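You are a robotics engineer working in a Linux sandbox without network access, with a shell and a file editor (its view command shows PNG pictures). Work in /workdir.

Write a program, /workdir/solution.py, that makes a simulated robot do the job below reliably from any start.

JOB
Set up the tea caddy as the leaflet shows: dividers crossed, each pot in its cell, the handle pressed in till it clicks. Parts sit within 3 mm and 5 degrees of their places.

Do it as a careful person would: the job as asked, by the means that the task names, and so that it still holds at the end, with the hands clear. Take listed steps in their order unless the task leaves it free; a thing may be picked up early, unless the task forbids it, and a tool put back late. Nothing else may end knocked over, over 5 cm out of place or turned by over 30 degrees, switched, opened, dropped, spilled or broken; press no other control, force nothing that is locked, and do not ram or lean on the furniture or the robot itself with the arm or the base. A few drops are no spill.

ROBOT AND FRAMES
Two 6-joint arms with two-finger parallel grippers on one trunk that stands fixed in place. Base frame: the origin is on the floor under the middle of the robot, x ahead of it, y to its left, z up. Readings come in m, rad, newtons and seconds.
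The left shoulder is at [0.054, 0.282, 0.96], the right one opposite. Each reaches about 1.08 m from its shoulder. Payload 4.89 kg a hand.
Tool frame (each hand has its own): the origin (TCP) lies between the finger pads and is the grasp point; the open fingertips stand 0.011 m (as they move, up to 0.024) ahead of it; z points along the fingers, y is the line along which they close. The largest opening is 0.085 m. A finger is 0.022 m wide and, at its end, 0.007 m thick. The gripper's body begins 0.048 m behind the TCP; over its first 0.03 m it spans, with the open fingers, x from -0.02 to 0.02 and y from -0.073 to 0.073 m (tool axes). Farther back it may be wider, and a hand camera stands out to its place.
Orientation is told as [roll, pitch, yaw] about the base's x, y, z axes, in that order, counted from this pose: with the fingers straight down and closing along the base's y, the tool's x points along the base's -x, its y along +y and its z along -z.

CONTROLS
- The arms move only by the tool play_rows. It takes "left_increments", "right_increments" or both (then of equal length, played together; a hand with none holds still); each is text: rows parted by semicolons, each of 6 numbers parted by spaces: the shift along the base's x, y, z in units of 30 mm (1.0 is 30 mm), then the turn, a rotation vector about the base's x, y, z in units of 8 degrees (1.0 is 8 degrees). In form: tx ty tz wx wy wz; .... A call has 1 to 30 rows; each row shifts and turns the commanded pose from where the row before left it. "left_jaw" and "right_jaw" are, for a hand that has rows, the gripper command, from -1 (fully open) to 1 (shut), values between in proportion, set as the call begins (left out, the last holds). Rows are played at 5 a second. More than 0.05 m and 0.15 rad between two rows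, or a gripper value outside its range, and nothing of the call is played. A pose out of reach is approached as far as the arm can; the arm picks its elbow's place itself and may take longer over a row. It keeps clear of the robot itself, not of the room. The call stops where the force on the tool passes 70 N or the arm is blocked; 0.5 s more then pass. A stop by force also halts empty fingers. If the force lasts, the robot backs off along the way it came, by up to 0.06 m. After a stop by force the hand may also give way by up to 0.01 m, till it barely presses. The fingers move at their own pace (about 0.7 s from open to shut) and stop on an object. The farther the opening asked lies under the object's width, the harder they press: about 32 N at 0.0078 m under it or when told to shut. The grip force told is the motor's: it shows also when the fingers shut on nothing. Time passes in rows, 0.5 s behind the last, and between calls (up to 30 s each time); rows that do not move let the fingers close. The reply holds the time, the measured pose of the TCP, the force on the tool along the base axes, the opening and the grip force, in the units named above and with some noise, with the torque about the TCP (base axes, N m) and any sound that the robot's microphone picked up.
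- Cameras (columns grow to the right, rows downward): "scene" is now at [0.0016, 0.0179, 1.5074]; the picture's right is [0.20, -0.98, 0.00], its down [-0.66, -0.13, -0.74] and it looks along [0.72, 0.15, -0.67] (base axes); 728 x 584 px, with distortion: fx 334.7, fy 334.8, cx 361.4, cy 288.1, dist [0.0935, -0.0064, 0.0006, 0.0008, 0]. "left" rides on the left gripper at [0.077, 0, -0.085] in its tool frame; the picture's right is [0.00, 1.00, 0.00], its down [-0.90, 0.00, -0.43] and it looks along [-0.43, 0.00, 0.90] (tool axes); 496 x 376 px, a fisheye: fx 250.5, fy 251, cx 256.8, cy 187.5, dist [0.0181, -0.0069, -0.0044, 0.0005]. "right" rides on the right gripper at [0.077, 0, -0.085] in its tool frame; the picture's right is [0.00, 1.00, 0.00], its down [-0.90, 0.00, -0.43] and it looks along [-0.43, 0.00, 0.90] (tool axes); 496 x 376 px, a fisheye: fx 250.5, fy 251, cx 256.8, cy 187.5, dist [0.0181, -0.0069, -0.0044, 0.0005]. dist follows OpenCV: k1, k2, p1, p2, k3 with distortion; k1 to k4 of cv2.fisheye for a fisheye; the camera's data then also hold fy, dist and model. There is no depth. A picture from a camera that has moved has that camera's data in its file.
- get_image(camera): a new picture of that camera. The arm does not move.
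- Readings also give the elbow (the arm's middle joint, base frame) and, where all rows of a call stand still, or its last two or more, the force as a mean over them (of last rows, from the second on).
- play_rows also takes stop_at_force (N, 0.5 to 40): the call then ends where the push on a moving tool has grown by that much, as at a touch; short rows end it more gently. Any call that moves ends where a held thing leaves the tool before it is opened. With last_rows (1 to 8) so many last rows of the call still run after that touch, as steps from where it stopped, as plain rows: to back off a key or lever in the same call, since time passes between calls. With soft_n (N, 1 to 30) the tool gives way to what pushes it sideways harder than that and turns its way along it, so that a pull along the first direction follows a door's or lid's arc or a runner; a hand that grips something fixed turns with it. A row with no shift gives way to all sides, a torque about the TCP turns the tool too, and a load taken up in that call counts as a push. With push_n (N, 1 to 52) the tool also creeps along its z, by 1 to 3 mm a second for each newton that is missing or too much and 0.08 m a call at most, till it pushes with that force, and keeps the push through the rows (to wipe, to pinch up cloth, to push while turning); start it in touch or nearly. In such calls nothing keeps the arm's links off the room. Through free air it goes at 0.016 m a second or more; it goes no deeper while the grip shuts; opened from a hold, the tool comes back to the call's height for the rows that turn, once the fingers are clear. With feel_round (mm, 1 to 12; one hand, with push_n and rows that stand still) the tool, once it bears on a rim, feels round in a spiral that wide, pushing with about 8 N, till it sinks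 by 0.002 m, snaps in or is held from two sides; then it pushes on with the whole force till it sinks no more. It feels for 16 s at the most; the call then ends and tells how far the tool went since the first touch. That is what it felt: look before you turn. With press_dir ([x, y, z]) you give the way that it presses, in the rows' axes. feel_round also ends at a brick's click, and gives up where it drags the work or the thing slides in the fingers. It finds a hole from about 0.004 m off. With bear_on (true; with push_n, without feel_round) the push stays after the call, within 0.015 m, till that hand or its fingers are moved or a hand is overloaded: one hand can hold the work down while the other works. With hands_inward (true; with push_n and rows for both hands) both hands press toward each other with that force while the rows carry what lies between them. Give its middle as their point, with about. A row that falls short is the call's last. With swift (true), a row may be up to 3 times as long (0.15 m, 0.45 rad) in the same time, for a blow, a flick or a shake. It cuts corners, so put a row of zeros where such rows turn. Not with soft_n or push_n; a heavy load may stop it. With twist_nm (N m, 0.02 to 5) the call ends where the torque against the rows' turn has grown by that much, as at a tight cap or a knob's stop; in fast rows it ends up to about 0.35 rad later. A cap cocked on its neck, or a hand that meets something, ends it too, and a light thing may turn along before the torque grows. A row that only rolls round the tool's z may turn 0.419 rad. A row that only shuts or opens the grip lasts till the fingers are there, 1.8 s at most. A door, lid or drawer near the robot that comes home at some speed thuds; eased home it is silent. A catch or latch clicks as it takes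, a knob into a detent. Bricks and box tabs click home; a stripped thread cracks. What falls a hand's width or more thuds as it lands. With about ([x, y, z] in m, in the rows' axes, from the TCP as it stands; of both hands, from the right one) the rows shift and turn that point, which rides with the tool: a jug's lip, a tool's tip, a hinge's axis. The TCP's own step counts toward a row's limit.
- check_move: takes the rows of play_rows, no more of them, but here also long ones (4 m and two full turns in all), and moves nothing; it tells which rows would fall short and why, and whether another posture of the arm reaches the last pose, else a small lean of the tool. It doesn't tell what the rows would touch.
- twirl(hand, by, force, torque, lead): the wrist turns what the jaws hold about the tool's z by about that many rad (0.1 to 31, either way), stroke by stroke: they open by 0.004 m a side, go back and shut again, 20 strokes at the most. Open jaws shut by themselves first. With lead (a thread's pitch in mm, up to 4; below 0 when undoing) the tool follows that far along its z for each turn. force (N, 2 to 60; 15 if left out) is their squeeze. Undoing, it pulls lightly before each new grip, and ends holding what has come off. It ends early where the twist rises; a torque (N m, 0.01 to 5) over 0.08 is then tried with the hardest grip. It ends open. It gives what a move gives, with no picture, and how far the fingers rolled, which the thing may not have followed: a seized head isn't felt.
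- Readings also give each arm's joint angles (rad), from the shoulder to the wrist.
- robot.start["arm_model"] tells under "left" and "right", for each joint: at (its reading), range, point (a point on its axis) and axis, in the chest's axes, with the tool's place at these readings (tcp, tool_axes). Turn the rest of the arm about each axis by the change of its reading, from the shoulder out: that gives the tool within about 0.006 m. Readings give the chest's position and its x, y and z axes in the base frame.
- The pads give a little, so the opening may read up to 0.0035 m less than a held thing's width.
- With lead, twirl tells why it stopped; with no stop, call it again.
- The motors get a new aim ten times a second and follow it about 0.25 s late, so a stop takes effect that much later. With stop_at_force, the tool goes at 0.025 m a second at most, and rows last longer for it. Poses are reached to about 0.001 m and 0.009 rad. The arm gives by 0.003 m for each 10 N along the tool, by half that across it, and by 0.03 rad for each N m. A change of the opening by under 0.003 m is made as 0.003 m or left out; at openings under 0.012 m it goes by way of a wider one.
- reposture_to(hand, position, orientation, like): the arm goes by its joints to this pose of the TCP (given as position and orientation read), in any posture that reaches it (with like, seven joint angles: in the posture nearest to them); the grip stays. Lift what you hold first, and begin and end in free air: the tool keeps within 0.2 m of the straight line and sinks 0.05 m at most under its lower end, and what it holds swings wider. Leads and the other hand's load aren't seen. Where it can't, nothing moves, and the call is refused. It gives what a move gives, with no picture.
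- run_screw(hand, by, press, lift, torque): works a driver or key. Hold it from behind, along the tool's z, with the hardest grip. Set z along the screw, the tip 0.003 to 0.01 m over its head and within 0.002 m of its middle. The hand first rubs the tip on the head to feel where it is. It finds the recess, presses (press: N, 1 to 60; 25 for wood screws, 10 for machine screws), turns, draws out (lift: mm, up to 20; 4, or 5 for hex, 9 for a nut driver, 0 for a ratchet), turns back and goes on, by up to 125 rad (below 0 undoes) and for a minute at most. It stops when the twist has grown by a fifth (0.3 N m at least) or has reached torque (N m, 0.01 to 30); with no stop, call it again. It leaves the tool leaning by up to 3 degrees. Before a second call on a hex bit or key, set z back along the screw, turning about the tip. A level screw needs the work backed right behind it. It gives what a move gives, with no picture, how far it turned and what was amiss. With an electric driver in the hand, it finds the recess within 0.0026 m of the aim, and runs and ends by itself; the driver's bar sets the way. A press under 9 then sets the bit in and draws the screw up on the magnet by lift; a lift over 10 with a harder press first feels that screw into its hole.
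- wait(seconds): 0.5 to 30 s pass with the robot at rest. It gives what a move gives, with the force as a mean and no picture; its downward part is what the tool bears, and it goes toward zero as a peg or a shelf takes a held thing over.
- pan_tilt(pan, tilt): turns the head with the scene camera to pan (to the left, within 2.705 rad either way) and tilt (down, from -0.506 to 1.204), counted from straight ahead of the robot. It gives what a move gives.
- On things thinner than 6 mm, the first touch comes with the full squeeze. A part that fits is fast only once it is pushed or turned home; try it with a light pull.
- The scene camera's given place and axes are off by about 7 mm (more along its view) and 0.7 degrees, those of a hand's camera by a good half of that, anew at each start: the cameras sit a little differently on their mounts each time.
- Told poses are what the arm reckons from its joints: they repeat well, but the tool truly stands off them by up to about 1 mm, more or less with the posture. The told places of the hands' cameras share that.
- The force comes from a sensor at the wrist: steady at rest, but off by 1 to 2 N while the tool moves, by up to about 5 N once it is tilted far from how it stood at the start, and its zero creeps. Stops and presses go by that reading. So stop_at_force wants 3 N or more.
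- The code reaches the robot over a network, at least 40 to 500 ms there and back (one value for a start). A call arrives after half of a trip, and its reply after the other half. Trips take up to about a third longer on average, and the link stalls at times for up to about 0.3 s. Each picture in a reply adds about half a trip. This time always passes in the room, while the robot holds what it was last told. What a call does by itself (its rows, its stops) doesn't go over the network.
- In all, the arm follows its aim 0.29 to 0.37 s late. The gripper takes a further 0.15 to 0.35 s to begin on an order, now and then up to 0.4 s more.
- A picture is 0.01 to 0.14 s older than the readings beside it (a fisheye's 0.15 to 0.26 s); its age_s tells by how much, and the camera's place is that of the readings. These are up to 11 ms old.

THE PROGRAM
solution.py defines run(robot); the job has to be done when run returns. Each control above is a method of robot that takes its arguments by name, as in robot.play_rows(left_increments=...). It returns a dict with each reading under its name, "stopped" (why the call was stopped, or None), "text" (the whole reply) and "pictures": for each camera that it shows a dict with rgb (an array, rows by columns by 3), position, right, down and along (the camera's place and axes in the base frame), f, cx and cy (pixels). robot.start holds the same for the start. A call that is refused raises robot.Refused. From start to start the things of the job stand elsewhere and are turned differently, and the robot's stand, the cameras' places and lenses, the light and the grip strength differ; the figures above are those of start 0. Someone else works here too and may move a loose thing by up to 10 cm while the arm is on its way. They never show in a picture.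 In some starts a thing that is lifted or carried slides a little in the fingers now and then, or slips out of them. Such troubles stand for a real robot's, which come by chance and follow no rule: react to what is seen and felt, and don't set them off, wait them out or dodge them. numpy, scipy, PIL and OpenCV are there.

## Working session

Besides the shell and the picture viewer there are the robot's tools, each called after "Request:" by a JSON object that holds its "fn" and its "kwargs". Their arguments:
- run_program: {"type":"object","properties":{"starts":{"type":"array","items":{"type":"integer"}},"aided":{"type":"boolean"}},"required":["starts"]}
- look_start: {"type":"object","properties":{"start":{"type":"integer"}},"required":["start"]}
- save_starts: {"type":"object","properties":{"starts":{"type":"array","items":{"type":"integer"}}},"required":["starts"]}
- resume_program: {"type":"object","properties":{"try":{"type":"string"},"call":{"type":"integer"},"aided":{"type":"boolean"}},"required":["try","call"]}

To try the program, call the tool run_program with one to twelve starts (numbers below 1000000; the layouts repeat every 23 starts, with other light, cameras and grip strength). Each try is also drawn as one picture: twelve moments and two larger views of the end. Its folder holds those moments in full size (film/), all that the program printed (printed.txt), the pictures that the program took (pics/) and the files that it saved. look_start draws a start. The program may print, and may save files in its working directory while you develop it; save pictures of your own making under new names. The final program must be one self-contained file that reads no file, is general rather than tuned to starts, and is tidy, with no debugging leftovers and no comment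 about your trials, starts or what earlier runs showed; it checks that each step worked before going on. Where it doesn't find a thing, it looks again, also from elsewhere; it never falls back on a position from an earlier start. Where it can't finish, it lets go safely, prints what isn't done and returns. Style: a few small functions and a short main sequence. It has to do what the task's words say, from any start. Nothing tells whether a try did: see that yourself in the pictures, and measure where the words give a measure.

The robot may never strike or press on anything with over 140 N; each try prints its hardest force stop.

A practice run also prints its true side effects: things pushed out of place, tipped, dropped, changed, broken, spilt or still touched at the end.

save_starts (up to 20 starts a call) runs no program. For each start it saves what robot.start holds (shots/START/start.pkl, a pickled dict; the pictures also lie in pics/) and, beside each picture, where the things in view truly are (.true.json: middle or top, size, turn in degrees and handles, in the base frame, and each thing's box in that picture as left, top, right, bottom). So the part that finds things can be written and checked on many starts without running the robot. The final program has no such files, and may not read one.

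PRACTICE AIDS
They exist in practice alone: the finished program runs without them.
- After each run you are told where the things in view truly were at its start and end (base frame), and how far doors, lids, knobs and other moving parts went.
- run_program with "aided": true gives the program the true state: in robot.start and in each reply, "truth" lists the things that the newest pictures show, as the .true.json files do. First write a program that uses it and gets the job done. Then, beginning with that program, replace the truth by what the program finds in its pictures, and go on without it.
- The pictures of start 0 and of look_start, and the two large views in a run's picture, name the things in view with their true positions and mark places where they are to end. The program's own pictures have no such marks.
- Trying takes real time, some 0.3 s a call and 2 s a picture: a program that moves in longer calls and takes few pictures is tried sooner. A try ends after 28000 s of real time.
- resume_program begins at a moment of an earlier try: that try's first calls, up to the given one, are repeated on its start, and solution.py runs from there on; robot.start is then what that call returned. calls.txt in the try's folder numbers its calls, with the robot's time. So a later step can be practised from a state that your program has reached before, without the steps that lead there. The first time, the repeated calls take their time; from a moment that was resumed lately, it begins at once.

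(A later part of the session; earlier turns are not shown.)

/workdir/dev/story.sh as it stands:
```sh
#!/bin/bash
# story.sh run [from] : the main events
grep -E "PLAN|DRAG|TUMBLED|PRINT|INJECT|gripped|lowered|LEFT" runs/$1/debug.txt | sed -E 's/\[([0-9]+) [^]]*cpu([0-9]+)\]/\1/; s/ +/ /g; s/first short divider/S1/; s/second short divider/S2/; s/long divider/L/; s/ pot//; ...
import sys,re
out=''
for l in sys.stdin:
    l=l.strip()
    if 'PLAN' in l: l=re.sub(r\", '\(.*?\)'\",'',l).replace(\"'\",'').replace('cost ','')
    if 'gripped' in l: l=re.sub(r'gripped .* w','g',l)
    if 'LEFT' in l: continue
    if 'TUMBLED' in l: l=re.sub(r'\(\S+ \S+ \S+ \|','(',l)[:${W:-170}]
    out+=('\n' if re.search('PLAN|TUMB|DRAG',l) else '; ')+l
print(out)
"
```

View /workdir/runs/026_start39/film.png

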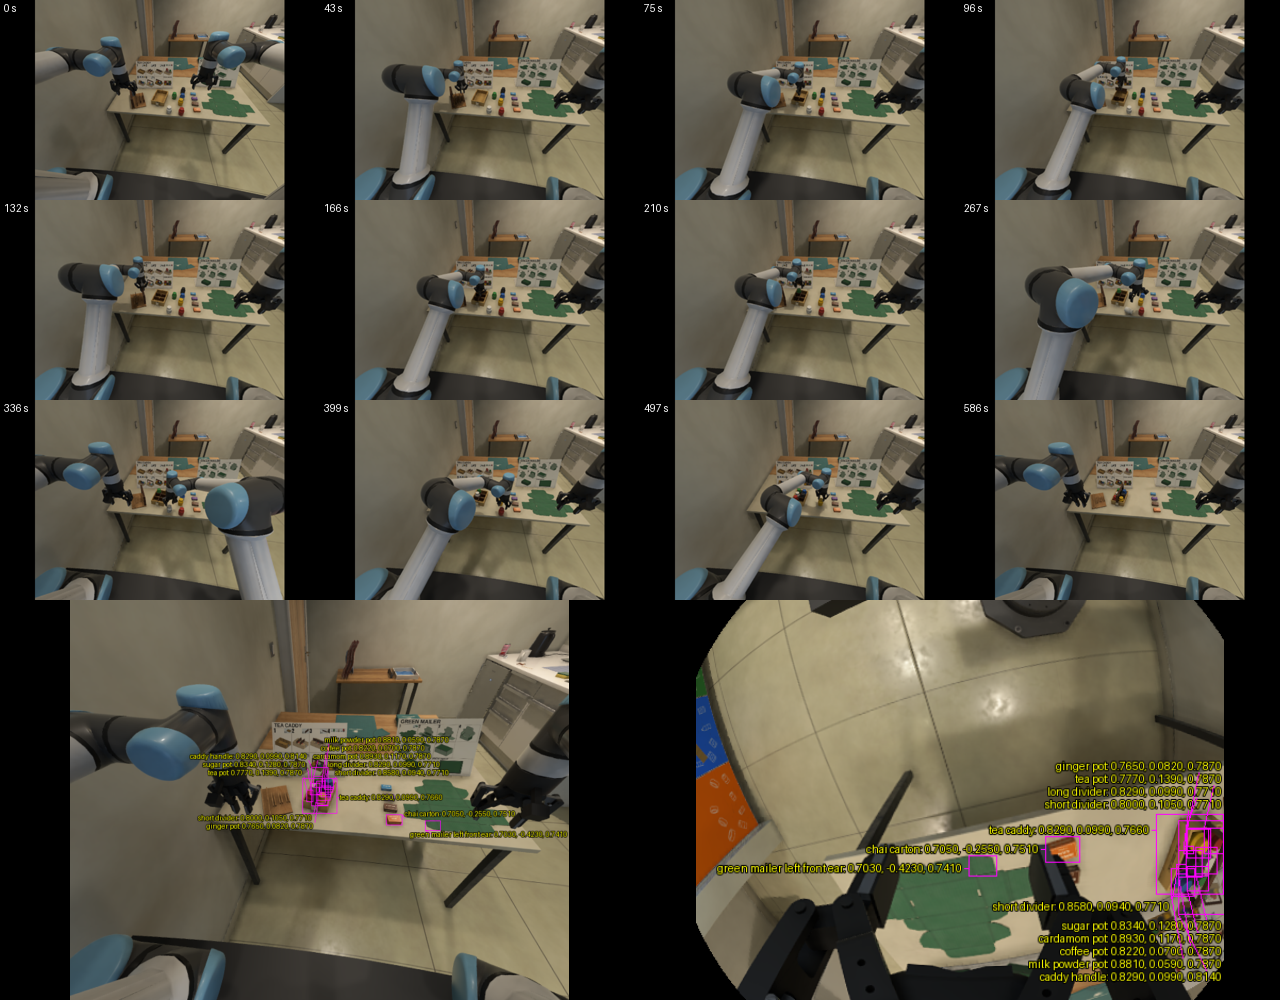

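Request:
{"fn": "run_program", "kwargs": {"starts": [47,48,49,50,51,52,53,54,55,56,57,58]}}

```text
start 47: the program ran to its end; ended at 733 s after 205 calls; force stops 0; side effects: none; picture: runs/027_start47/film.png
truly, at the start (base frame, m): tea caddy middle [0.829, 0.141, 0.766], turned 9.0 degrees; short divider middle [0.798, 0.354, 0.769], turned -7.0 degrees; short divider middle [0.793, 0.319, 0.769], turned -7.0 degrees; long divider middle [0.802, 0.389, 0.769], turned -7.0 degrees; tea pot middle [0.619, -0.049, 0.777], turned -162.0 degrees; sugar pot middle [0.982, -0.077, 0.777], turned 112.0 degrees; cardamom pot middle [0.66, 0.182, 0.777], turned 71.0 degrees; ginger pot middle [0.66, 0.084, 0.777], turned 163.0 degrees; coffee pot middle [0.845, -0.092, 0.777], turned 67.0 degrees; milk powder pot middle [0.71, -0.041, 0.777], turned 144.0 degrees; caddy handle middle [0.806, 0.429, 0.804], turned -7.0 degrees; chai carton middle [0.655, -0.205, 0.751], turned -86.0 degrees; cocoa carton middle [0.733, -0.201, 0.75], turned -95.0 degrees; green mailer left inner wall middle [0.732, -0.299, 0.741], turned to -0.0 degrees (shut 90.0, open 0.0); green mailer left front ear middle [0.653, -0.373, 0.741], turned to -0.0 degrees (shut 90.0, open 0.0); divider rack middle [0.8, 0.378, 0.75], turned -97.0 degrees
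truly, at the end (base frame, m): tea caddy middle [0.829, 0.141, 0.766], turned 9.0 degrees; short divider middle [0.712, 0.416, 0.75], turned -32.0 degrees; short divider middle [0.8, 0.137, 0.771], turned -81.0 degrees; long divider middle [0.815, 0.408, 0.769], turned -16.0 degrees; tea pot middle [0.619, -0.049, 0.777], turned -162.0 degrees; sugar pot middle [0.982, -0.077, 0.777], turned 112.0 degrees; cardamom pot middle [0.66, 0.182, 0.777], turned 71.0 degrees; ginger pot middle [0.66, 0.084, 0.777], turned 163.0 degrees; coffee pot middle [0.845, -0.092, 0.777], turned 67.0 degrees; milk powder pot middle [0.71, -0.041, 0.777], turned 144.0 degrees; caddy handle middle [0.828, 0.462, 0.804], turned -15.0 degrees; green mailer left front ear middle [0.653, -0.373, 0.741], turned to -0.0 degrees (shut 90.0, open 0.0); chai carton middle [0.655, -0.205, 0.751], turned -86.0 degrees; green mailer front wall middle [0.652, -0.48, 0.741], turned to 0.0 degrees (shut 90.0, open 0.0); green mailer left outer wall middle [0.732, -0.363, 0.741], turned to -0.0 degrees (shut 90.0, open 0.0); green mailer left wall top middle [0.732, -0.33, 0.741], turned to -0.0 degrees (shut 90.0, open 0.0)
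truly, parts that move: green mailer left inner wall turns from 90 (shut) to 0 (open) degrees: -0 at the start, -0 to -0 on the way, -0 at the end; green mailer left front ear turns from 90 (shut) to 0 (open) degrees: -0 at the start, -0 to -0 on the way, -0 at the end; green mailer front wall turns from 90 (shut) to 0 (open) degrees: 0 at the start, 0 to 0 on the way, 0 at the end; green mailer left outer wall turns from 90 (shut) to 0 (open) degrees: -0 at the start, -0 to -0 on the way, -0 at the end; green mailer left wall top turns from 90 (shut) to 0 (open) degrees: -0 at the start, -0 to -0 on the way, -0 at the end
Trying again: the second short divider slipped out.
Trying again: the second short divider is not between the fingers.
Trying again: the second short divider is not between the fingers.
Trying again: the second short divider is not between the fingers.
Stopped, as no way was found to move the second short divider. Not in place: second short divider, long divider, cardamom pot, sugar pot, tea pot, milk powder pot, coffee pot, ginger pot, handle.

start 48: the program ran to its end; ended at 401 s after 172 calls; force stops 0; side effects: none; picture: runs/027_start48/film.png
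truly, at the start (base frame, m): tea caddy middle [0.761, 0.149, 0.766], turned -90.0 degrees; short divider middle [0.755, 0.368, 0.769], turned 0.0 degrees; short divider middle [0.755, 0.333, 0.769], turned 0.0 degrees; long divider middle [0.755, 0.403, 0.769], turned 0.0 degrees; tea pot middle [0.884, -0.125, 0.777], turned 69.0 degrees; sugar pot middle [0.642, 0.226, 0.777], turned 26.0 degrees; cardamom pot middle [0.609, 0.107, 0.777], turned 119.0 degrees; ginger pot middle [0.612, -0.092, 0.777], turned 86.0 degrees; coffee pot middle [0.929, 0.122, 0.777], turned -159.0 degrees; milk powder pot middle [0.711, -0.014, 0.777], turned -79.0 degrees; caddy handle middle [0.755, 0.443, 0.804], turned 0.0 degrees; divider rack middle [0.755, 0.392, 0.75], turned -90.0 degrees; chai carton middle [0.655, -0.205, 0.751], turned -86.0 degrees; cocoa carton middle [0.733, -0.201, 0.75], turned -95.0 degrees; toffee carton middle [0.811, -0.205, 0.75], turned -87.0 degrees; green mailer left inner wall middle [0.732, -0.299, 0.741], turned to -0.0 degrees (shut 90.0, open 0.0)
truly, at the end (base frame, m): tea caddy middle [0.761, 0.149, 0.766], turned -90.0 degrees; short divider middle [0.762, 0.119, 0.771], turned 0.0 degrees; short divider middle [0.761, 0.178, 0.771], turned 0.0 degrees; long divider middle [0.761, 0.148, 0.771], turned -90.0 degrees; tea pot middle [0.79, 0.208, 0.787], turned 67.0 degrees; sugar pot middle [0.791, 0.149, 0.787], turned -12.0 degrees; cardamom pot middle [0.791, 0.09, 0.787], turned 117.0 degrees; ginger pot middle [0.732, 0.208, 0.787], turned 75.0 degrees; coffee pot middle [0.732, 0.149, 0.787], turned 169.0 degrees; milk powder pot middle [0.732, 0.09, 0.787], turned -67.0 degrees; caddy handle middle [0.761, 0.149,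 0.814], turned -90.0 degrees; green mailer left front ear middle [0.653, -0.373, 0.741], turned to -0.0 degrees (shut 90.0, open 0.0); divider rack middle [0.755, 0.39, 0.75], turned -90.0 degrees; chai carton middle [0.655, -0.205, 0.751], turned -86.0 degrees; green mailer front wall middle [0.652, -0.48, 0.741], turned to 0.0 degrees (shut 90.0, open 0.0)
truly, parts that move: green mailer left inner wall turns from 90 (shut) to 0 (open) degrees: -0 at the start, -0 to -0 on the way, -0 at the end; green mailer left front ear turns from 90 (shut) to 0 (open) degrees: -0 at the start, -0 to -0 on the way, -0 at the end; green mailer front wall turns from 90 (shut) to 0 (open) degrees: 0 at the start, 0 to 0 on the way, 0 at the end; green mailer left wall top turns from 90 (shut) to 0 (open) degrees: -0 at the start, -0 to -0 on the way, -0 at the end

start 49: the program ran to its end; ended at 395 s after 179 calls; force stops 0; side effects: none; picture: runs/027_start49/film.png
truly, at the start (base frame, m): tea caddy middle [0.821, 0.096, 0.766], turned -87.0 degrees; short divider middle [0.791, 0.3, 0.769], turned -1.0 degrees; short divider middle [0.79, 0.265, 0.769], turned -1.0 degrees; long divider middle [0.791, 0.335, 0.769], turned -1.0 degrees; tea pot middle [0.701, 0.058, 0.777], turned -10.0 degrees; sugar pot middle [0.692, -0.028, 0.777], turned -78.0 degrees; cardamom pot middle [0.868, -0.105, 0.777], turned -112.0 degrees; ginger pot middle [0.779, -0.095, 0.777], turned 91.0 degrees; coffee pot middle [0.969, 0.043, 0.777], turned 173.0 degrees; milk powder pot middle [0.953, -0.114, 0.777], turned -76.0 degrees; caddy handle middle [0.792, 0.375, 0.804], turned -1.0 degrees; chai carton middle [0.705, -0.255, 0.751], turned -86.0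 degrees; divider rack middle [0.791, 0.324, 0.75], turned -91.0 degrees; cocoa carton middle [0.783, -0.251, 0.75], turned -95.0 degrees; green mailer left inner wall middle [0.782, -0.349, 0.741], turned to -0.0 degrees (shut 90.0, open 0.0); green mailer left front ear middle [0.703, -0.423, 0.741], turned to -0.0 degrees (shut 90.0, open 0.0)
truly, at the end (base frame, m): tea caddy middle [0.821, 0.096, 0.766], turned -87.0 degrees; short divider middle [0.823, 0.066, 0.771], turned 3.0 degrees; short divider middle [0.819, 0.125, 0.771], turned 4.0 degrees; long divider middle [0.821, 0.095, 0.771], turned -86.0 degrees; tea pot middle [0.847, 0.156, 0.787], turned -38.0 degrees; sugar pot middle [0.85, 0.097, 0.787], turned -87.0 degrees; cardamom pot middle [0.854, 0.038, 0.787], turned -87.0 degrees; ginger pot middle [0.788, 0.152, 0.787], turned 88.0 degrees; coffee pot middle [0.791, 0.093, 0.787], turned 156.0 degrees; milk powder pot middle [0.794, 0.034, 0.787], turned -64.0 degrees; caddy handle middle [0.821, 0.096, 0.814], turned -87.0 degrees; green mailer left front ear middle [0.703, -0.423, 0.741], turned to -0.0 degrees (shut 90.0, open 0.0); green mailer front wall middle [0.702, -0.53, 0.741], turned to 0.0 degrees (shut 90.0, open 0.0); chai carton middle [0.705, -0.255, 0.751], turned -86.0 degrees
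truly, parts that move: green mailer left inner wall turns from 90 (shut) to 0 (open) degrees: -0 at the start, -0 to -0 on the way, -0 at the end; green mailer left front ear turns from 90 (shut) to 0 (open) degrees: -0 at the start, -0 to -0 on the way, -0 at the end; green mailer front wall turns from 90 (shut) to 0 (open) degrees: 0 at the start, 0 to 0 on the way, 0 at the end

start 50: the program ran to its end; ended at 425 s after 173 calls; force stops 0; side effects: none; picture: runs/027_start50/film.png
truly, at the start (base frame, m): tea caddy middle [0.844, 0.147, 0.766], turned 24.0 degrees; short divider middle [0.795, 0.359, 0.769], turned -14.0 degrees; short divider middle [0.787, 0.325, 0.769], turned -14.0 degrees; long divider middle [0.803, 0.393, 0.769], turned -14.0 degrees; tea pot middle [0.77, -0.062, 0.777], turned 126.0 degrees; sugar pot middle [0.862, -0.05, 0.777], turned 143.0 degrees; cardamom pot middle [0.67, -0.005, 0.777], turned -139.0 degrees; ginger pot middle [0.607, -0.109, 0.777], turned -136.0 degrees; coffee pot middle [0.949, -0.037, 0.777], turned 106.0 degrees; milk powder pot middle [0.631, 0.232, 0.777], turned -28.0 degrees; caddy handle middle [0.813, 0.432, 0.804], turned -14.0 degrees; divider rack middle [0.801, 0.383, 0.75], turned -104.0 degrees; chai carton middle [0.655, -0.205, 0.751], turned -86.0 degrees; cocoa carton middle [0.733, -0.201, 0.75], turned -95.0 degrees; green mailer left inner wall middle [0.732, -0.299, 0.741], turned to -0.0 degrees (shut 90.0, open 0.0); toffee carton middle [0.811, -0.205, 0.75], turned -87.0 degrees
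truly, at the end (base frame, m): tea caddy middle [0.844, 0.147, 0.766], turned 24.0 degrees; short divider middle [0.872, 0.16, 0.771], turned -66.0 degrees; short divider middle [0.818, 0.136, 0.771], turned -66.0 degrees; long divider middle [0.845, 0.147, 0.771], turned 24.0 degrees; tea pot middle [0.779, 0.151, 0.787], turned 140.0 degrees; sugar pot middle [0.832, 0.174, 0.787], turned 165.0 degrees; cardamom pot middle [0.887, 0.198, 0.787], turned -121.0 degrees; ginger pot middle [0.803, 0.096, 0.787], turned -126.0 degrees; coffee pot middle [0.857, 0.121, 0.787], turned 97.0 degrees; milk powder pot middle [0.911, 0.144, 0.787], turned -51.0 degrees; caddy handle middle [0.844, 0.147, 0.814], turned 24.0 degrees; green mailer left front ear middle [0.653, -0.373, 0.741], turned to -0.0 degrees (shut 90.0, open 0.0); chai carton middle [0.655, -0.205, 0.751], turned -86.0 degrees; green mailer front wall middle [0.652, -0.48, 0.741], turned to 0.0 degrees (shut 90.0, open 0.0); green mailer left wall top middle [0.732, -0.33, 0.741], turned to -0.0 degrees (shut 90.0, open 0.0); green mailer left outer wall middle [0.732, -0.363, 0.741], turned to -0.0 degrees (shut 90.0, open 0.0)
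truly, parts that move: green mailer left inner wall turns from 90 (shut) to 0 (open) degrees: -0 at the start, -0 to -0 on the way, -0 at the end; green mailer left front ear turns from 90 (shut) to 0 (open) degrees: -0 at the start, -0 to -0 on the way, -0 at the end; green mailer front wall turns from 90 (shut) to 0 (open) degrees: 0 at the start, 0 to 0 on the way, 0 at the end; green mailer left wall top turns from 90 (shut) to 0 (open) degrees: -0 at the start, -0 to -0 on the way, -0 at the end; green mailer left outer wall turns from 90 (shut) to 0 (open) degrees: -0 at the start, -0 to -0 on the way, -0 at the end

start 51: the program ran to its end; ended at 1374 s after 389 calls; force stops 0; side effects: none; picture: runs/027_start51/film.png
truly, at the start (base frame, m): tea caddy middle [0.743, 0.092, 0.766], turned -3.0 degrees; short divider middle [0.807, 0.291, 0.769], turned 10.0 degrees; short divider middle [0.813, 0.257, 0.769], turned 10.0 degrees; long divider middle [0.801, 0.326, 0.769], turned 10.0 degrees; tea pot middle [0.704, -0.057, 0.777], turned -78.0 degrees; sugar pot middle [0.895, -0.036, 0.777], turned -21.0 degrees; cardamom pot middle [0.662, -0.137, 0.777], turned 148.0 degrees; ginger pot middle [0.915, 0.147, 0.777], turned 155.0 degrees; coffee pot middle [0.794, -0.043, 0.777], turned 70.0 degrees; milk powder pot middle [0.763, -0.173, 0.777], turned 82.0 degrees; caddy handle middle [0.794, 0.365, 0.804], turned 10.0 degrees; chai carton middle [0.655, -0.255, 0.751], turned -86.0 degrees; cocoa carton middle [0.733, -0.251, 0.75], turned -95.0 degrees; toffee carton middle [0.811, -0.255, 0.75], turned -87.0 degrees; green mailer left inner wall middle [0.732, -0.349, 0.741], turned to -0.0 degrees (shut 90.0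, open 0.0); green mailer left wall top middle [0.732, -0.38, 0.741], turned to -0.0 degrees (shut 90.0, open 0.0)
truly, at the end (base frame, m): tea caddy middle [0.745, 0.085, 0.766], turned -6.0 degrees; short divider middle [0.775, 0.082, 0.771], turned -96.0 degrees; short divider middle [0.716, 0.089, 0.771], turned -96.0 degrees; long divider middle [0.841, -0.1, 0.742], turned -96.0 degrees; tea pot middle [0.704, -0.057, 0.777], turned -78.0 degrees; sugar pot middle [0.895, -0.036, 0.777], turned -21.0 degrees; cardamom pot middle [0.662, -0.137, 0.777], turned 148.0 degrees; ginger pot middle [0.918, 0.133, 0.777], turned 151.0 degrees; coffee pot middle [0.794, -0.043, 0.777], turned 70.0 degrees; milk powder pot middle [0.763, -0.173, 0.777], turned 82.0 degrees; caddy handle middle [0.839, 0.36, 0.762], turned 74.0 degrees; green mailer left front ear middle [0.653, -0.423, 0.741], turned to -0.0 degrees (shut 90.0, open 0.0); chai carton middle [0.655, -0.255, 0.751], turned -86.0 degrees; green mailer front wall middle [0.652, -0.53, 0.741], turned to 0.0 degrees (shut 90.0, open 0.0); green mailer left inner wall middle [0.732, -0.349, 0.741], turned to -0.0 degrees (shut 90.0, open 0.0); green mailer left wall top middle [0.732, -0.38, 0.741], turned to -0.0 degrees (shut 90.0, open 0.0)
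truly, parts that move: green mailer left inner wall turns from 90 (shut) to 0 (open) degrees: -0 at the start, -0 to -0 on the way, -0 at the end; green mailer left wall top turns from 90 (shut) to 0 (open) degrees: -0 at the start, -0 to -0 on the way, -0 at the end; green mailer left front ear turns from 90 (shut) to 0 (open) degrees: -0 at the start, -0 to -0 on the way, -0 at the end; green mailer front wall turns from 90 (shut) to 0 (open) degrees: 0 at the start, 0 to 0 on the way, 0 at the end
Trying again: the long divider slipped out.
Trying again: the long divider is not between the fingers.
Trying again: the fingers met something on the way to the long divider.
Trying again: the fingers met something on the way to the long divider.
Trying again: the long divider is not between the fingers.
solution.py:1545: UserWarning: Gimbal lock detected. Setting third angle to zero since it is not possible to uniquely determine all angles.
  note('plan', part, steps)  # dbg
Trying again: the long divider is not between the fingers.
Trying again: the long divider is not between the fingers.
Trying again: the long divider is not between the fingers.
Trying again: no place for the long divider was in reach.
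Stopped, as the long divider could not be put in its place. Not in place: long divider, cardamom pot, sugar pot, tea pot, milk powder pot, coffee pot, ginger pot, handle.

start 52: the program ran to its end; ended at 845 s after 358 calls; force stops 0; side effects: none; picture: runs/027_start52/film.png
truly, at the start (base frame, m): tea caddy middle [0.765, 0.096, 0.766], turned 10.0 degrees; short divider middle [0.827, 0.305, 0.769], turned -6.0 degrees; short divider middle [0.824, 0.27, 0.769], turned -6.0 degrees; long divider middle [0.831, 0.34, 0.769], turned -6.0 degrees; tea pot middle [0.752, -0.166, 0.777], turned 4.0 degrees; sugar pot middle [0.902, -0.071, 0.777], turned 129.0 degrees; cardamom pot middle [0.789, -0.033, 0.777], turned 3.0 degrees; ginger pot middle [0.697, -0.079, 0.777], turned -110.0 degrees; coffee pot middle [0.885, -0.159, 0.777], turned 11.0 degrees; milk powder pot middle [0.618, -0.143, 0.777], turned 165.0 degrees; caddy handle middle [0.835, 0.379, 0.804], turned -6.0 degrees; divider rack middle [0.83, 0.329, 0.75], turned -96.0 degrees; chai carton middle [0.655, -0.255, 0.751], turned -86.0 degrees; cocoa carton middle [0.733, -0.251, 0.75], turned -95.0 degrees; toffee carton middle [0.811, -0.255, 0.75], turned -87.0 degrees; green mailer left inner wall middle [0.732, -0.349, 0.741], turned to -0.0 degrees (shut 90.0, open 0.0)
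truly, at the end (base frame, m): tea caddy middle [0.764, 0.097, 0.766], turned 10.0 degrees; short divider middle [0.793, 0.102, 0.771], turned -80.0 degrees; short divider middle [0.735, 0.092, 0.771], turned -80.0 degrees; long divider middle [0.765, 0.097, 0.771], turned 10.0 degrees; tea pot middle [0.7, 0.116, 0.787], turned 24.0 degrees; sugar pot middle [0.76, 0.125, 0.787], turned 104.0 degrees; cardamom pot middle [0.816, 0.136, 0.787], turned 28.0 degrees; ginger pot middle [0.712, 0.057, 0.787], turned -119.0 degrees; coffee pot middle [0.769, 0.069, 0.787], turned -5.0 degrees; milk powder pot middle [0.827, 0.078, 0.787], turned 173.0 degrees; caddy handle middle [0.764, 0.097, 0.814], turned 10.0 degrees; green mailer left front ear middle [0.653, -0.423, 0.741], turned to -0.0 degrees (shut 90.0, open 0.0); chai carton middle [0.655, -0.255, 0.751], turned -86.0 degrees; green mailer front wall middle [0.652, -0.53, 0.741], turned to 0.0 degrees (shut 90.0, open 0.0)
truly, parts that move: green mailer left inner wall turns from 90 (shut) to 0 (open) degrees: -0 at the start, -0 to -0 on the way, -0 at the end; green mailer left front ear turns from 90 (shut) to 0 (open) degrees: -0 at the start, -0 to -0 on the way, -0 at the end; green mailer front wall turns from 90 (shut) to 0 (open) degrees: 0 at the start, 0 to 0 on the way, 0 at the end; green mailer left wall top turns from 90 (shut) to 0 (open) degrees: -0 at the start, -0 to -0 on the way, -0 at the end
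Trying again: the first short divider slipped out.
Trying again: the sugar pot slipped out.
solution.py:1545: UserWarning: Gimbal lock detected. Setting third angle to zero since it is not possible to uniquely determine all angles.
  note('plan', part, steps)  # dbg
Trying again: the sugar pot slipped out.
Trying again: the coffee pot slipped out.

start 53: the program ran to its end; ended at 435 s after 184 calls; force stops 0; side effects: none; picture: runs/027_start53/film.png
truly, at the start (base frame, m): tea caddy middle [0.83, 0.137, 0.766], turned -173.0 degrees; short divider middle [0.788, 0.316, 0.769], turned -4.0 degrees; short divider middle [0.785, 0.282, 0.769], turned -4.0 degrees; long divider middle [0.79, 0.351, 0.769], turned -4.0 degrees; tea pot middle [0.935, -0.152, 0.777], turned 14.0 degrees; sugar pot middle [0.672, -0.154, 0.777], turned 11.0 degrees; cardamom pot middle [0.702, -0.007, 0.777], turned 164.0 degrees; ginger pot middle [0.616, -0.07, 0.777], turned -80.0 degrees; coffee pot middle [0.814, -0.141, 0.777], turned 83.0 degrees; milk powder pot middle [0.627, 0.131, 0.777], turned -97.0 degrees; caddy handle middle [0.793, 0.391, 0.804], turned -4.0 degrees; chai carton middle [0.655, -0.255, 0.751], turned -86.0 degrees; cocoa carton middle [0.733, -0.251, 0.75], turned -95.0 degrees; toffee carton middle [0.811, -0.255, 0.75], turned -87.0 degrees; green mailer left inner wall middle [0.732, -0.349, 0.741], turned to -0.0 degrees (shut 90.0, open 0.0); green mailer left wall top middle [0.732, -0.38, 0.741], turned to -0.0 degrees (shut 90.0, open 0.0)
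truly, at the end (base frame, m): tea caddy middle [0.831, 0.139, 0.766], turned -173.0 degrees; short divider middle [0.802, 0.135, 0.771], turned -83.0 degrees; short divider middle [0.86, 0.143, 0.771], turned -83.0 degrees; long divider middle [0.83, 0.139, 0.771], turned 7.0 degrees; tea pot middle [0.892, 0.117, 0.787], turned 50.0 degrees; sugar pot middle [0.834, 0.11, 0.787], turned 34.0 degrees; cardamom pot middle [0.776, 0.102, 0.787], turned 180.0 degrees; ginger pot middle [0.886, 0.175, 0.787], turned -87.0 degrees; coffee pot middle [0.827, 0.168, 0.787], turned 91.0 degrees; milk powder pot middle [0.768, 0.16, 0.787], turned -117.0 degrees; caddy handle middle [0.831, 0.139, 0.814], turned 7.0 degrees; green mailer left front ear middle [0.653, -0.423, 0.741], turned to -0.0 degrees (shut 90.0, open 0.0); chai carton middle [0.655, -0.255, 0.751], turned -86.0 degrees; green mailer front wall middle [0.652, -0.53, 0.741], turned to 0.0 degrees (shut 90.0, open 0.0); green mailer left inner wall middle [0.732, -0.349, 0.741], turned to -0.0 degrees (shut 90.0, open 0.0); green mailer left wall top middle [0.732, -0.38, 0.741], turned to -0.0 degrees (shut 90.0, open 0.0)
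truly, parts that move: green mailer left inner wall turns from 90 (shut) to 0 (open) degrees: -0 at the start, -0 to -0 on the way, -0 at the end; green mailer left wall top turns from 90 (shut) to 0 (open) degrees: -0 at the start, -0 to -0 on the way, -0 at the end; green mailer left front ear turns from 90 (shut) to 0 (open) degrees: -0 at the start, -0 to -0 on the way, -0 at the end; green mailer front wall turns from 90 (shut) to 0 (open) degrees: 0 at the start, 0 to 0 on the way, 0 at the end

start 54: the program ran to its end; ended at 824 s after 328 calls; force stops 0; side effects: none; picture: runs/027_start54/film.png
truly, at the start (base frame, m): tea caddy middle [0.82, 0.146, 0.766], turned 119.0 degrees; short divider middle [0.731, 0.356, 0.769], turned -6.0 degrees; short divider middle [0.727, 0.321, 0.769], turned -6.0 degrees; long divider middle [0.734, 0.391, 0.769], turned -6.0 degrees; tea pot middle [0.818, -0.1, 0.777], turned 163.0 degrees; sugar pot middle [0.623, 0.012, 0.777], turned 77.0 degrees; cardamom pot middle [0.645, -0.118, 0.777], turned -147.0 degrees; ginger pot middle [0.716, -0.033, 0.777], turned 61.0 degrees; coffee pot middle [0.927, -0.088, 0.777], turned 32.0 degrees; milk powder pot middle [0.635, 0.217, 0.777], turned 126.0 degrees; caddy handle middle [0.738, 0.431, 0.804], turned -6.0 degrees; divider rack middle [0.733, 0.38, 0.75], turned -96.0 degrees; chai carton middle [0.655, -0.205, 0.751], turned -86.0 degrees; cocoa carton middle [0.733, -0.201, 0.75], turned -95.0 degrees; green mailer left front ear middle [0.653, -0.373, 0.741], turned to -0.0 degrees (shut 90.0, open 0.0); green mailer left inner wall middle [0.732, -0.299, 0.741], turned to -0.0 degrees (shut 90.0, open 0.0)
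truly, at the end (base frame, m): tea caddy middle [0.82, 0.146, 0.766], turned 119.0 degrees; short divider middle [0.806, 0.172, 0.771], turned 29.0 degrees; short divider middle [0.834, 0.12, 0.771], turned 29.0 degrees; long divider middle [0.819, 0.146, 0.771], turned -61.0 degrees; tea pot middle [0.823, 0.079, 0.787], turned 178.0 degrees; sugar pot middle [0.794, 0.131, 0.787], turned 86.0 degrees; cardamom pot middle [0.766, 0.183, 0.787], turned -121.0 degrees; ginger pot middle [0.874, 0.108, 0.787], turned -140.0 degrees; coffee pot middle [0.846, 0.159, 0.787], turned 133.0 degrees; milk powder pot middle [0.817, 0.211, 0.787], turned 139.0 degrees; caddy handle middle [0.82, 0.146, 0.814], turned -61.0 degrees; green mailer left front ear middle [0.653, -0.373, 0.741], turned to -0.0 degrees (shut 90.0, open 0.0); green mailer front wall middle [0.652, -0.48, 0.741], turned to 0.0 degrees (shut 90.0, open 0.0); chai carton middle [0.655, -0.205, 0.751], turned -86.0 degrees; green mailer left outer wall middle [0.732, -0.363, 0.741], turned to -0.0 degrees (shut 90.0, open 0.0); green mailer left wall top middle [0.732, -0.33, 0.741], turned to -0.0 degrees (shut 90.0, open 0.0)
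truly, parts that move: green mailer left front ear turns from 90 (shut) to 0 (open) degrees: -0 at the start, -0 to -0 on the way, -0 at the end; green mailer left inner wall turns from 90 (shut) to 0 (open) degrees: -0 at the start, -0 to -0 on the way, -0 at the end; green mailer front wall turns from 90 (shut) to 0 (open) degrees: 0 at the start, 0 to 0 on the way, 0 at the end; green mailer left outer wall turns from 90 (shut) to 0 (open) degrees: -0 at the start, -0 to -0 on the way, -0 at the end; green mailer left wall top turns from 90 (shut) to 0 (open) degrees: -0 at the start, -0 to -0 on the way, -0 at the end
Trying again: the milk powder pot slipped out.
Trying again: the coffee pot slipped out.
Trying again: the coffee pot slipped out.
Trying again: the ginger pot slipped out.
solution.py:1545: UserWarning: Gimbal lock detected. Setting third angle to zero since it is not possible to uniquely determine all angles.
  note('plan', part, steps)  # dbg

start 55: the program ran to its end; ended at 463 s after 201 calls; force stops 0; side effects: none; picture: runs/027_start55/film.png
truly, at the start (base frame, m): tea caddy middle [0.859, 0.16, 0.766], turned -90.0 degrees; short divider middle [0.914, 0.332, 0.769], turned -2.0 degrees; short divider middle [0.912, 0.297, 0.769], turned -2.0 degrees; long divider middle [0.915, 0.367, 0.769], turned -2.0 degrees; tea pot middle [1.003, 0.038, 0.777], turned -129.0 degrees; sugar pot middle [1.052, -0.097, 0.777], turned 117.0 degrees; cardamom pot middle [0.679, -0.123, 0.777], turned -177.0 degrees; ginger pot middle [0.696, 0.098, 0.777], turned -154.0 degrees; coffee pot middle [0.852, -0.033, 0.777], turned 157.0 degrees; milk powder pot middle [0.767, -0.045, 0.777], turned -163.0 degrees;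 caddy handle middle [0.916, 0.407, 0.804], turned -2.0 degrees; chai carton middle [0.705, -0.205, 0.751], turned -86.0 degrees; cocoa carton middle [0.783, -0.201, 0.75], turned -95.0 degrees; green mailer left front ear middle [0.703, -0.373, 0.741], turned to -0.0 degrees (shut 90.0, open 0.0); green mailer left inner wall middle [0.782, -0.299, 0.741], turned to -0.0 degrees (shut 90.0, open 0.0)
truly, at the end (base frame, m): tea caddy middle [0.859, 0.16, 0.766], turned -90.0 degrees; short divider middle [0.859, 0.131, 0.771], turned 0.0 degrees; short divider middle [0.858, 0.19, 0.771], turned 0.0 degrees; long divider middle [0.859, 0.161, 0.771], turned -90.0 degrees; tea pot middle [0.889, 0.219, 0.787], turned -44.0 degrees; sugar pot middle [0.888, 0.16, 0.787], turned 168.0 degrees; cardamom pot middle [0.889, 0.102, 0.787], turned -165.0 degrees; ginger pot middle [0.83, 0.22, 0.787], turned -173.0 degrees; coffee pot middle [0.829, 0.161, 0.787], turned 134.0 degrees; milk powder pot middle [0.829, 0.101, 0.787], turned -159.0 degrees; caddy handle middle [0.859, 0.16, 0.814], turned -90.0 degrees; green mailer left front ear middle [0.703, -0.373, 0.741], turned to -0.0 degrees (shut 90.0, open 0.0)
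truly, parts that move: green mailer left front ear turns from 90 (shut) to 0 (open) degrees: -0 at the start, -0 to -0 on the way, -0 at the end; green mailer left inner wall turns from 90 (shut) to 0 (open) degrees: -0 at the start, -0 to -0 on the way, -0 at the end; green mailer left wall top turns from 90 (shut) to 0 (open) degrees: -0 at the start, -0 to -0 on the way, -0 at the end; green mailer left lid wing turns from 90 (shut) to 0 (open) degrees: 0 at the start, 0 to 0 on the way, 0 at the end

start 56: the program ran to its end; ended at 436 s after 173 calls; force stops 0; side effects: none; picture: runs/027_start56/film.png
truly, at the start (base frame, m): tea caddy middle [0.714, 0.093, 0.766], turned -1.0 degrees; short divider middle [0.788, 0.228, 0.769], turned -2.0 degrees; short divider middle [0.787, 0.193, 0.769], turned -2.0 degrees; long divider middle [0.79, 0.263, 0.769], turned -2.0 degrees; tea pot middle [0.815, -0.176, 0.777], turned -75.0 degrees; sugar pot middle [0.902, -0.005, 0.777], turned -43.0 degrees; cardamom pot middle [0.912, -0.135, 0.777], turned -123.0 degrees; ginger pot middle [0.597, -0.045, 0.777], turned 93.0 degrees; coffee pot middle [0.758, -0.092, 0.777], turned -180.0 degrees; milk powder pot middle [0.889, 0.118, 0.777], turned 87.0 degrees; caddy handle middle [0.791, 0.303, 0.804], turned -2.0 degrees; chai carton middle [0.655, -0.255, 0.751], turned -86.0 degrees; cocoa carton middle [0.733, -0.251, 0.75], turned -95.0 degrees; divider rack middle [0.789, 0.252, 0.75], turned -92.0 degrees; green mailer left inner wall middle [0.732, -0.349, 0.741], turned to -0.0 degrees (shut 90.0, open 0.0); green mailer left front ear middle [0.653, -0.423, 0.741], turned to -0.0 degrees (shut 90.0, open 0.0)
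truly, at the end (base frame, m): tea caddy middle [0.714, 0.091, 0.766], turned -1.0 degrees; short divider middle [0.744, 0.09, 0.771], turned -91.0 degrees; short divider middle [0.685, 0.092, 0.771], turned -91.0 degrees; long divider middle [0.714, 0.092, 0.771], turned -1.0 degrees; tea pot middle [0.656, 0.121, 0.787], turned -45.0 degrees; sugar pot middle [0.715, 0.12, 0.787], turned -15.0 degrees; cardamom pot middle [0.774, 0.12, 0.787], turned -77.0 degrees; ginger pot middle [0.655, 0.063, 0.787], turned 77.0 degrees; coffee pot middle [0.714, 0.061, 0.787], turned 160.0 degrees; milk powder pot middle [0.773, 0.06, 0.787], turned 77.0 degrees; caddy handle middle [0.714, 0.091, 0.814], turned -1.0 degrees; green mailer left front ear middle [0.653, -0.423, 0.741], turned to -0.0 degrees (shut 90.0, open 0.0); chai carton middle [0.655, -0.255, 0.751], turned -86.0 degrees; green mailer front wall middle [0.652, -0.53, 0.741], turned to 0.0 degrees (shut 90.0, open 0.0); green mailer left wall top middle [0.732, -0.38, 0.741], turned to -0.0 degrees (shut 90.0, open 0.0); green mailer left inner wall middle [0.732, -0.349, 0.741], turned to -0.0 degrees (shut 90.0, open 0.0)
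truly, parts that move: green mailer left inner wall turns from 90 (shut) to 0 (open) degrees: -0 at the start, -0 to -0 on the way, -0 at the end; green mailer left front ear turns from 90 (shut) to 0 (open) degrees: -0 at the start, -0 to -0 on the way, -0 at the end; green mailer front wall turns from 90 (shut) to 0 (open) degrees: 0 at the start, 0 to 0 on the way, 0 at the end; green mailer left wall top turns from 90 (shut) to 0 (open) degrees: -0 at the start, -0 to -0 on the way, -0 at the end

start 57: the program ran to its end; ended at 683 s after 276 calls; force stops 0; side effects: none; picture: runs/027_start57/film.png
truly, at the start (base frame, m): tea caddy middle [0.774, 0.169, 0.766], turned -176.0 degrees; short divider middle [0.859, 0.347, 0.769], turned 20.0 degrees; short divider middle [0.871, 0.314, 0.769], turned 20.0 degrees; long divider middle [0.846, 0.38, 0.769], turned 20.0 degrees; tea pot middle [0.93, 0.044, 0.777], turned -79.0 degrees; sugar pot middle [0.618, -0.051, 0.777], turned -127.0 degrees; cardamom pot middle [0.735, -0.117, 0.777], turned 83.0 degrees; ginger pot middle [0.722, 0.007, 0.777], turned 21.0 degrees; coffee pot middle [0.815, 0.009, 0.777], turned 9.0 degrees; milk powder pot middle [0.617, 0.055, 0.777], turned 74.0 degrees; caddy handle middle [0.833, 0.417, 0.804], turned 20.0 degrees; chai carton middle [0.655, -0.205, 0.751], turned -86.0 degrees; cocoa carton middle [0.733, -0.201, 0.75], turned -95.0 degrees; divider rack middle [0.85, 0.369, 0.75], turned -70.0 degrees; green mailer left inner wall middle [0.732, -0.299, 0.741], turned to -0.0 degrees (shut 90.0, open 0.0); green mailer left front ear middle [0.653, -0.373, 0.741], turned to -0.0 degrees (shut 90.0, open 0.0)
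truly, at the end (base frame, m): tea caddy middle [0.775, 0.169, 0.766], turned -176.0 degrees; short divider middle [0.746, 0.167, 0.771], turned -86.0 degrees; short divider middle [0.805, 0.171, 0.771], turned -86.0 degrees; long divider middle [0.776, 0.169, 0.771], turned 4.0 degrees; tea pot middle [0.835, 0.144, 0.787], turned -76.0 degrees; sugar pot middle [0.777, 0.14, 0.787], turned -22.0 degrees; cardamom pot middle [0.718, 0.135, 0.787], turned 97.0 degrees; ginger pot middle [0.833, 0.202, 0.787], turned 2.0 degrees; coffee pot middle [0.774, 0.198, 0.787], turned -8.0 degrees; milk powder pot middle [0.715, 0.194, 0.787], turned 61.0 degrees; caddy handle middle [0.775, 0.169, 0.814], turned 4.0 degrees; green mailer left front ear middle [0.653, -0.373, 0.741], turned to -0.0 degrees (shut 90.0, open 0.0); chai carton middle [0.655, -0.205, 0.751], turned -86.0 degrees; green mailer front wall middle [0.652, -0.48, 0.741], turned to 0.0 degrees (shut 90.0, open 0.0); green mailer left outer wall middle [0.732, -0.363, 0.741], turned to -0.0 degrees (shut 90.0, open 0.0); green mailer left wall top middle [0.732, -0.33, 0.741], turned to -0.0 degrees (shut 90.0, open 0.0)
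truly, parts that move: green mailer left inner wall turns from 90 (shut) to 0 (open) degrees: -0 at the start, -0 to -0 on the way, -0 at the end; green mailer left front ear turns from 90 (shut) to 0 (open) degrees: -0 at the start, -0 to -0 on the way, -0 at the end; green mailer front wall turns from 90 (shut) to 0 (open) degrees: 0 at the start, 0 to 0 on the way, 0 at the end; green mailer left outer wall turns from 90 (shut) to 0 (open) degrees: -0 at the start, -0 to -0 on the way, -0 at the end; green mailer left wall top turns from 90 (shut) to 0 (open) degrees: -0 at the start, -0 to -0 on the way, -0 at the end
Trying again: the sugar pot slipped out.
Trying again: the sugar pot slipped out.
Trying again: the handle slipped out.

start 58: the program ran to its end; ended at 383 s after 171 calls; force stops 0; side effects: none; picture: runs/027_start58/film.png
truly, at the start (base frame, m): tea caddy middle [0.829, 0.086, 0.766], turned -96.0 degrees; short divider middle [0.858, 0.302, 0.769], turned -21.0 degrees; short divider middle [0.845, 0.269, 0.769], turned -21.0 degrees; long divider middle [0.87, 0.334, 0.769], turned -21.0 degrees; tea pot middle [0.829, -0.145, 0.777], turned -90.0 degrees; sugar pot middle [0.933, -0.094, 0.777], turned 53.0 degrees; cardamom pot middle [0.742, -0.168, 0.777], turned 176.0 degrees; ginger pot middle [0.679, 0.069, 0.777], turned 129.0 degrees; coffee pot middle [0.658, -0.131, 0.777], turned 106.0 degrees; milk powder pot middle [0.969, 0.042, 0.777], turned -177.0 degrees; caddy handle middle [0.885, 0.372, 0.804], turned -21.0 degrees; chai carton middle [0.705, -0.255, 0.751], turned -86.0 degrees; cocoa carton middle [0.783, -0.251, 0.75], turned -95.0 degrees; toffee carton middle [0.861, -0.255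, 0.75], turned -87.0 degrees; green mailer left inner wall middle [0.782, -0.349, 0.741], turned to -0.0 degrees (shut 90.0, open 0.0); green mailer left wall top middle [0.782, -0.38, 0.741], turned to -0.0 degrees (shut 90.0, open 0.0)
truly, at the end (base frame, m): tea caddy middle [0.829, 0.086, 0.766], turned -96.0 degrees; short divider middle [0.826, 0.057, 0.771], turned -6.0 degrees; short divider middle [0.832, 0.116, 0.771], turned -6.0 degrees; long divider middle [0.829, 0.087, 0.771], turned -96.0 degrees; tea pot middle [0.864, 0.142, 0.787], turned -111.0 degrees; sugar pot middle [0.857, 0.084, 0.787], turned 40.0 degrees; cardamom pot middle [0.852, 0.025, 0.787], turned -173.0 degrees; ginger pot middle [0.807, 0.149, 0.787], turned 103.0 degrees; coffee pot middle [0.799, 0.09, 0.787], turned 92.0 degrees; milk powder pot middle [0.793, 0.031, 0.787], turned 171.0 degrees; caddy handle middle [0.829, 0.086, 0.814], turned -96.0 degrees; green mailer left front ear middle [0.703, -0.423, 0.741], turned to -0.0 degrees (shut 90.0, open 0.0); chai carton middle [0.705, -0.255, 0.751], turned -86.0 degrees; green mailer front wall middle [0.702, -0.53, 0.741], turned to 0.0 degrees (shut 90.0, open 0.0)
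truly, parts that move: green mailer left inner wall turns from 90 (shut) to 0 (open) degrees: -0 at the start, -0 to -0 on the way, -0 at the end; green mailer left wall top turns from 90 (shut) to 0 (open) degrees: -0 at the start, -0 to -0 on the way, -0 at the end; green mailer left front ear turns from 90 (shut) to 0 (open) degrees: -0 at the start, -0 to -0 on the way, -0 at the end; green mailer front wall turns from 90 (shut) to 0 (open) degrees: 0 at the start, 0 to 0 on the way, 0 at the end
```

```bash
cd /workdir; W=260 dev/story.sh 027_start47; echo; W=260 dev/story.sh 027_start51; ls dev; cat dev/dump.py | head -60
```

```text
9 PLAN S1 (left 0.48 w 5); 15 g 5.0; 23 low -0.2
26 PLAN S2 (left 0.76 w 5); 32 g 5.0; [33] PRINT the S2 slipped out.
45 TUMBLED S2 0.74 ( -64.90 0.03 -6.51) middle [798.9 368.9 767.6] truth []
45 DRAG S2 (879.9 359.7 788.5 | 0.00 0.00 -96.51) [-71. 8. 0.]
61 TUMBLED S2 0.70 ( -65.28 -7.53 -5.13) middle [736.3 375.3 763.1] truth []
61 PLAN S2 (left 0.68 w 42) (right 0.06 w 5) (left 0.00 w 5); 66 g 0.0; [66] PRINT the S2 is not between the fingers.
78 TUMBLED S2 0.67 ( -83.07 -9.98 -8.48) middle [736.9 383.8 759. ] truth []
78 PLAN S2 (left 0.28 w 42) (right 0.06 w 5) (left 0.00 w 5); 84 g 0.0; [84] PRINT the S2 is not between the fingers.
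96 TUMBLED S2 0.61 ( 82.01 10.69 159.43) middle [740.7 391.2 759.4] truth []
96 DRAG S2 (816.7 362.6 793.1 | 0.00 0.00 69.43) [-29. 11. -0.]
112 TUMBLED S2 0.66 ( 82.36 9.19 161.03) middle [735.1 391.2 757.7] truth []
112 DRAG S2 (812.0 364.8 789.8 | 0.00 0.00 71.03) [-29. 10. -0.]
128 TUMBLED S2 0.70 ( 81.88 9.85 161.09) middle [723. 395.1 755.7] truth []
128 PLAN S2 (left 0.28 w 42) (right 0.06 w 5) (left 0.00 w 5); 134 g 0.0; [134] PRINT the S2 is not between the fingers.
146 TUMBLED S2 0.65 ( 83.67 9.72 146.34) middle [729.6 403.5 755.2] truth []
146 DRAG S2 (797.2 358.4 788.0 | 0.00 0.00 -33.66) [-42. 28. -0.]
163 TUMBLED S2 0.69 ( 86.73 9.44 146.47) middle [711.9 414.9 752.2] truth []
163 DRAG S2 (779.6 370.0 784.9 | 0.00 0.00 56.47) [-43. 28. -0.]
179 TUMBLED S2 0.58 ( 88.28 0.18 147.94) middle [711.5 415.4 749.6] truth []
187 TUMBLED S2 0.65 ( 87.49 2.18 147.67) middle [710.3 415.7 750.5] truth []
187 DRAG S2 (770.9 359.0 780.9 | 0.00 -40.00 57.67) [-26. 17. -0.]
203 TUMBLED S2 0.67 ( 88.21 0.66 148.03) middle [711.4 415.5 749.9] truth []; [203] PRINT Stopped, as no way was found to move the S2. Not in place: second short divider, L, cardamom, sugar pot, tea pot, milk powder pot, coffee pot, ginger pot, handle.


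9 PLAN S1 (left 0.53 w 5); 14 g 4.8; 20 low 35.8; 21 low -4.2
24 PLAN S2 (left 0.80 w 5); 30 g 5.2; 36 low 35.7; 37 low -4.5
40 PLAN handle (left 0.01 w 18); 45 g 18.0; 49 low -1.1
52 PLAN L (left 0.53 w 5); 58 g 4.8; [59] PRINT the L slipped out.
71 TUMBLED L 0.57 ( 24.72 -14.08 -174.29) middle [833.8 208.6 778.6] truth []
79 TUMBLED L 0.54 ( 28.96 12.79 14.09) middle [764.2 171.6 774.7] truth []
87 TUMBLED L 0.50 ( -0.49 0.06 10.84) middle [802.2 327.8 768.7] truth []
95 TUMBLED L 0.47 ( 14.43 1.52 -168.58) middle [845.9 203.1 758.9] truth []
103 TUMBLED L 0.63 ( 94.71 9.33 -25.01) middle [784.7 222.8 758.6] truth []
103 PLAN L (left 0.37 w 42) (right 0.29 w 42) (left 0.00 w 5); 109 g 0.0; [109] PRINT the L is not between the fingers.
121 TUMBLED L 0.63 ( 91.73 3.84 -21.07) middle [784.5 213.2 748.2] truth []
121 PLAN L (left 0.37 w 42) (right 0.29 w 42) (left 0.00 w 5); [126] PRINT the fingers met something on the way to the L.
138 TUMBLED L 0.61 ( 91.90 3.94 -20.09) middle [784.9 213. 748.3] truth []
138 PLAN L (left 0.37 w 42) (right 0.29 w 42) (left 0.00 w 5); [143] PRINT the fingers met something on the way to the L.
155 TUMBLED L 0.63 ( 89.56 4.03 -19.42) middle [785.5 213.5 748.3] truth []
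155 PLAN L (right 0.29 w 42) (left 0.00 w 5); 170 g 6.8; [170] PRINT the L is not between the fingers.
184 TUMBLED L 0.56 ( 8.93 0.32 39.16) middle [706.7 351.7 768.6] truth []
192 TUMBLED L 0.53 ( 90.40 3.24 5.87) middle [784.6 221.5 746.6] truth []
200 TUMBLED L 0.56 ( 11.50 -0.78 -140.78) middle [694.3 351.1 770.2] truth []
208 TUMBLED L 0.36 ( -3.31 0.26 67.18) middle [866.2 272.4 765. ] truth []
216 TUMBLED L 0.59 ( 176.40 -0.10 38.85) middle [705.2 359. 770.3] truth []
216 PLAN L (left 0.15 w 5) (right 0.15 w 5) (left 0.00 w 5); 222 g 0.0; [222] PRINT the L is not between the fingers.
234 TUMBLED L 0.70 ( 53.45 -2.42 -113.92) middle [859.9 280.6 766.8] truth []
234 DRAG L (811.4 171.2 793.0 | 0.00 -20.00 66.08) [13. 28. 0.]
250 TUMBLED L 0.36 ( 5.86 -3.98 -110.80) middle [859.4 283.9 763.8] truth []
258 TUMBLED L 0.65 ( -89.05 -3.08 -169.69) middle [786.7 226.2 747.4] truth []
258 DRAG L (899.1 208.6 769.1 | 0.00 -20.00 85.31) [-51. 4. 0.]
276 TUMBLED L 0.56 ( -1.04 0.93 38.92) middle [702. 350.5 767.6] truth []
284 TUMBLED L 0.48 ( -90.28 -3.79 -171.26) middle [770.2 231.3 748.6] truth []
292 TUMBLED L 0.60 ( -11.12 0.19 38.69) middle [701.4 355.2 766.4] truth []
292 PLAN L (left 0.69 w 5); 298 g 0.0; [298] PRINT the L is not between the fingers.
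310 TUMBLED L 0.71 ( 51.89 -2.42 -114.89) middle [848.1 293.1 767.3] truth []
310 DRAG L (797.7 184.5 798.3 | 0.00 -20.00 65.11) [13. 28. 0.]
326 TUMBLED L 0.36 ( 28.78 -2.36 -114.83) middle [856.9 290.4 759.4] truth []
334 TUMBLED L 0.56 ( -89.17 -3.93 -171.54) middle [771.3 230.6 748.2] truth []
342 TUMBLED L 0.66 ( -54.06 6.94 58.33) middle [843.8 296.9 770.6] truth []
342 DRAG L (785.5 283.0 810.1 | 0.00 0.00 -76.67) [50. 12. 0.]
358 TUMBLED L 0.34 ( 3.79 -0.40 -113.60) middle [849.2 284. 763.1] truth []
366 TUMBLED L 0.58 ( -89.14 -3.76 -171.57) middle [770.9 230.4 748.4] truth []
366 PLAN L (left 0.37 w 42) (right 0.29 w 42) (left 0.00 w 5); 373 g 42.0; 380 g 0.0; [382] PRINT the L is not between the fingers.; [387] PRINT no place for the L was in reach.; [387] PRINT Stopped, as the L could not be put in its place. Not in place: long divider, cardamom, sugar pot, tea pot, milk powder pot, coffee pot, ginger pot, handle.
brief.sh
caddy.par
case.py
col.py
core.py
data.py
dimfit.py
dump.py
ends.py
ends2.py
f1.py
f2.py
f3.py
f4.py
heldpots.py
hp.py
hp2.py
hp3.py
hp4.py
hp5.py
hp6.py
hp7.py
lib0.py
lib1.py
load.py
mont.py
q1.py
q2.py
q3.py
q4.py
r1.py
rack.par
replay.py
show.sh
story.sh
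summ.py
summ2.py
t1.py
t10.py
t2.py
t3.py
t4.py
t5.py
t6.py
t7.py
t8.py
t9.py
v1.py
v2.py
vis0.py
"""Replays a run and keeps the scene at each search for a lost part."""
from replay import *
import os
os.makedirs('/workdir/cases',exist_ok=True)
def snap(scene):
    idx={id(t):i for i,t in enumerate(scene.things+list(scene.arms))}
    return dict(things=[(idx.get(id(t.carrier)),t.seat,t.local.copy()) for t in scene.things],
      arms=[(a.correction.copy(),a.calibrated,a.swing_limit) for a in scene.arms], spread=scene.spread.points)
for name in sys.argv[1:]:
    def hook(kind,*a):
        if kind=='tumbled':
            views,part,score,pose,centre=a; sc=STATE['scene']; n=STATE['n']
            start={k:v for k,v in LOG['start'].items()}
            pickle.dump(dict(start=start,snap=snap(sc),part=sc.things.index(part),pose=pose,score=score,centre=centre,
               views=[(v.picture,v.opening) for v in views],truth={k:v[2] for k,v in STATE['truth'].items()}),open(f'/workdir/cases/{name}_{n:04d}.pkl','wb'))
    name,_,upto=name.partition(':')
    replay(name,int(upto or 10**9),hook=hook); print(name,STATE['n'],flush=True)
```

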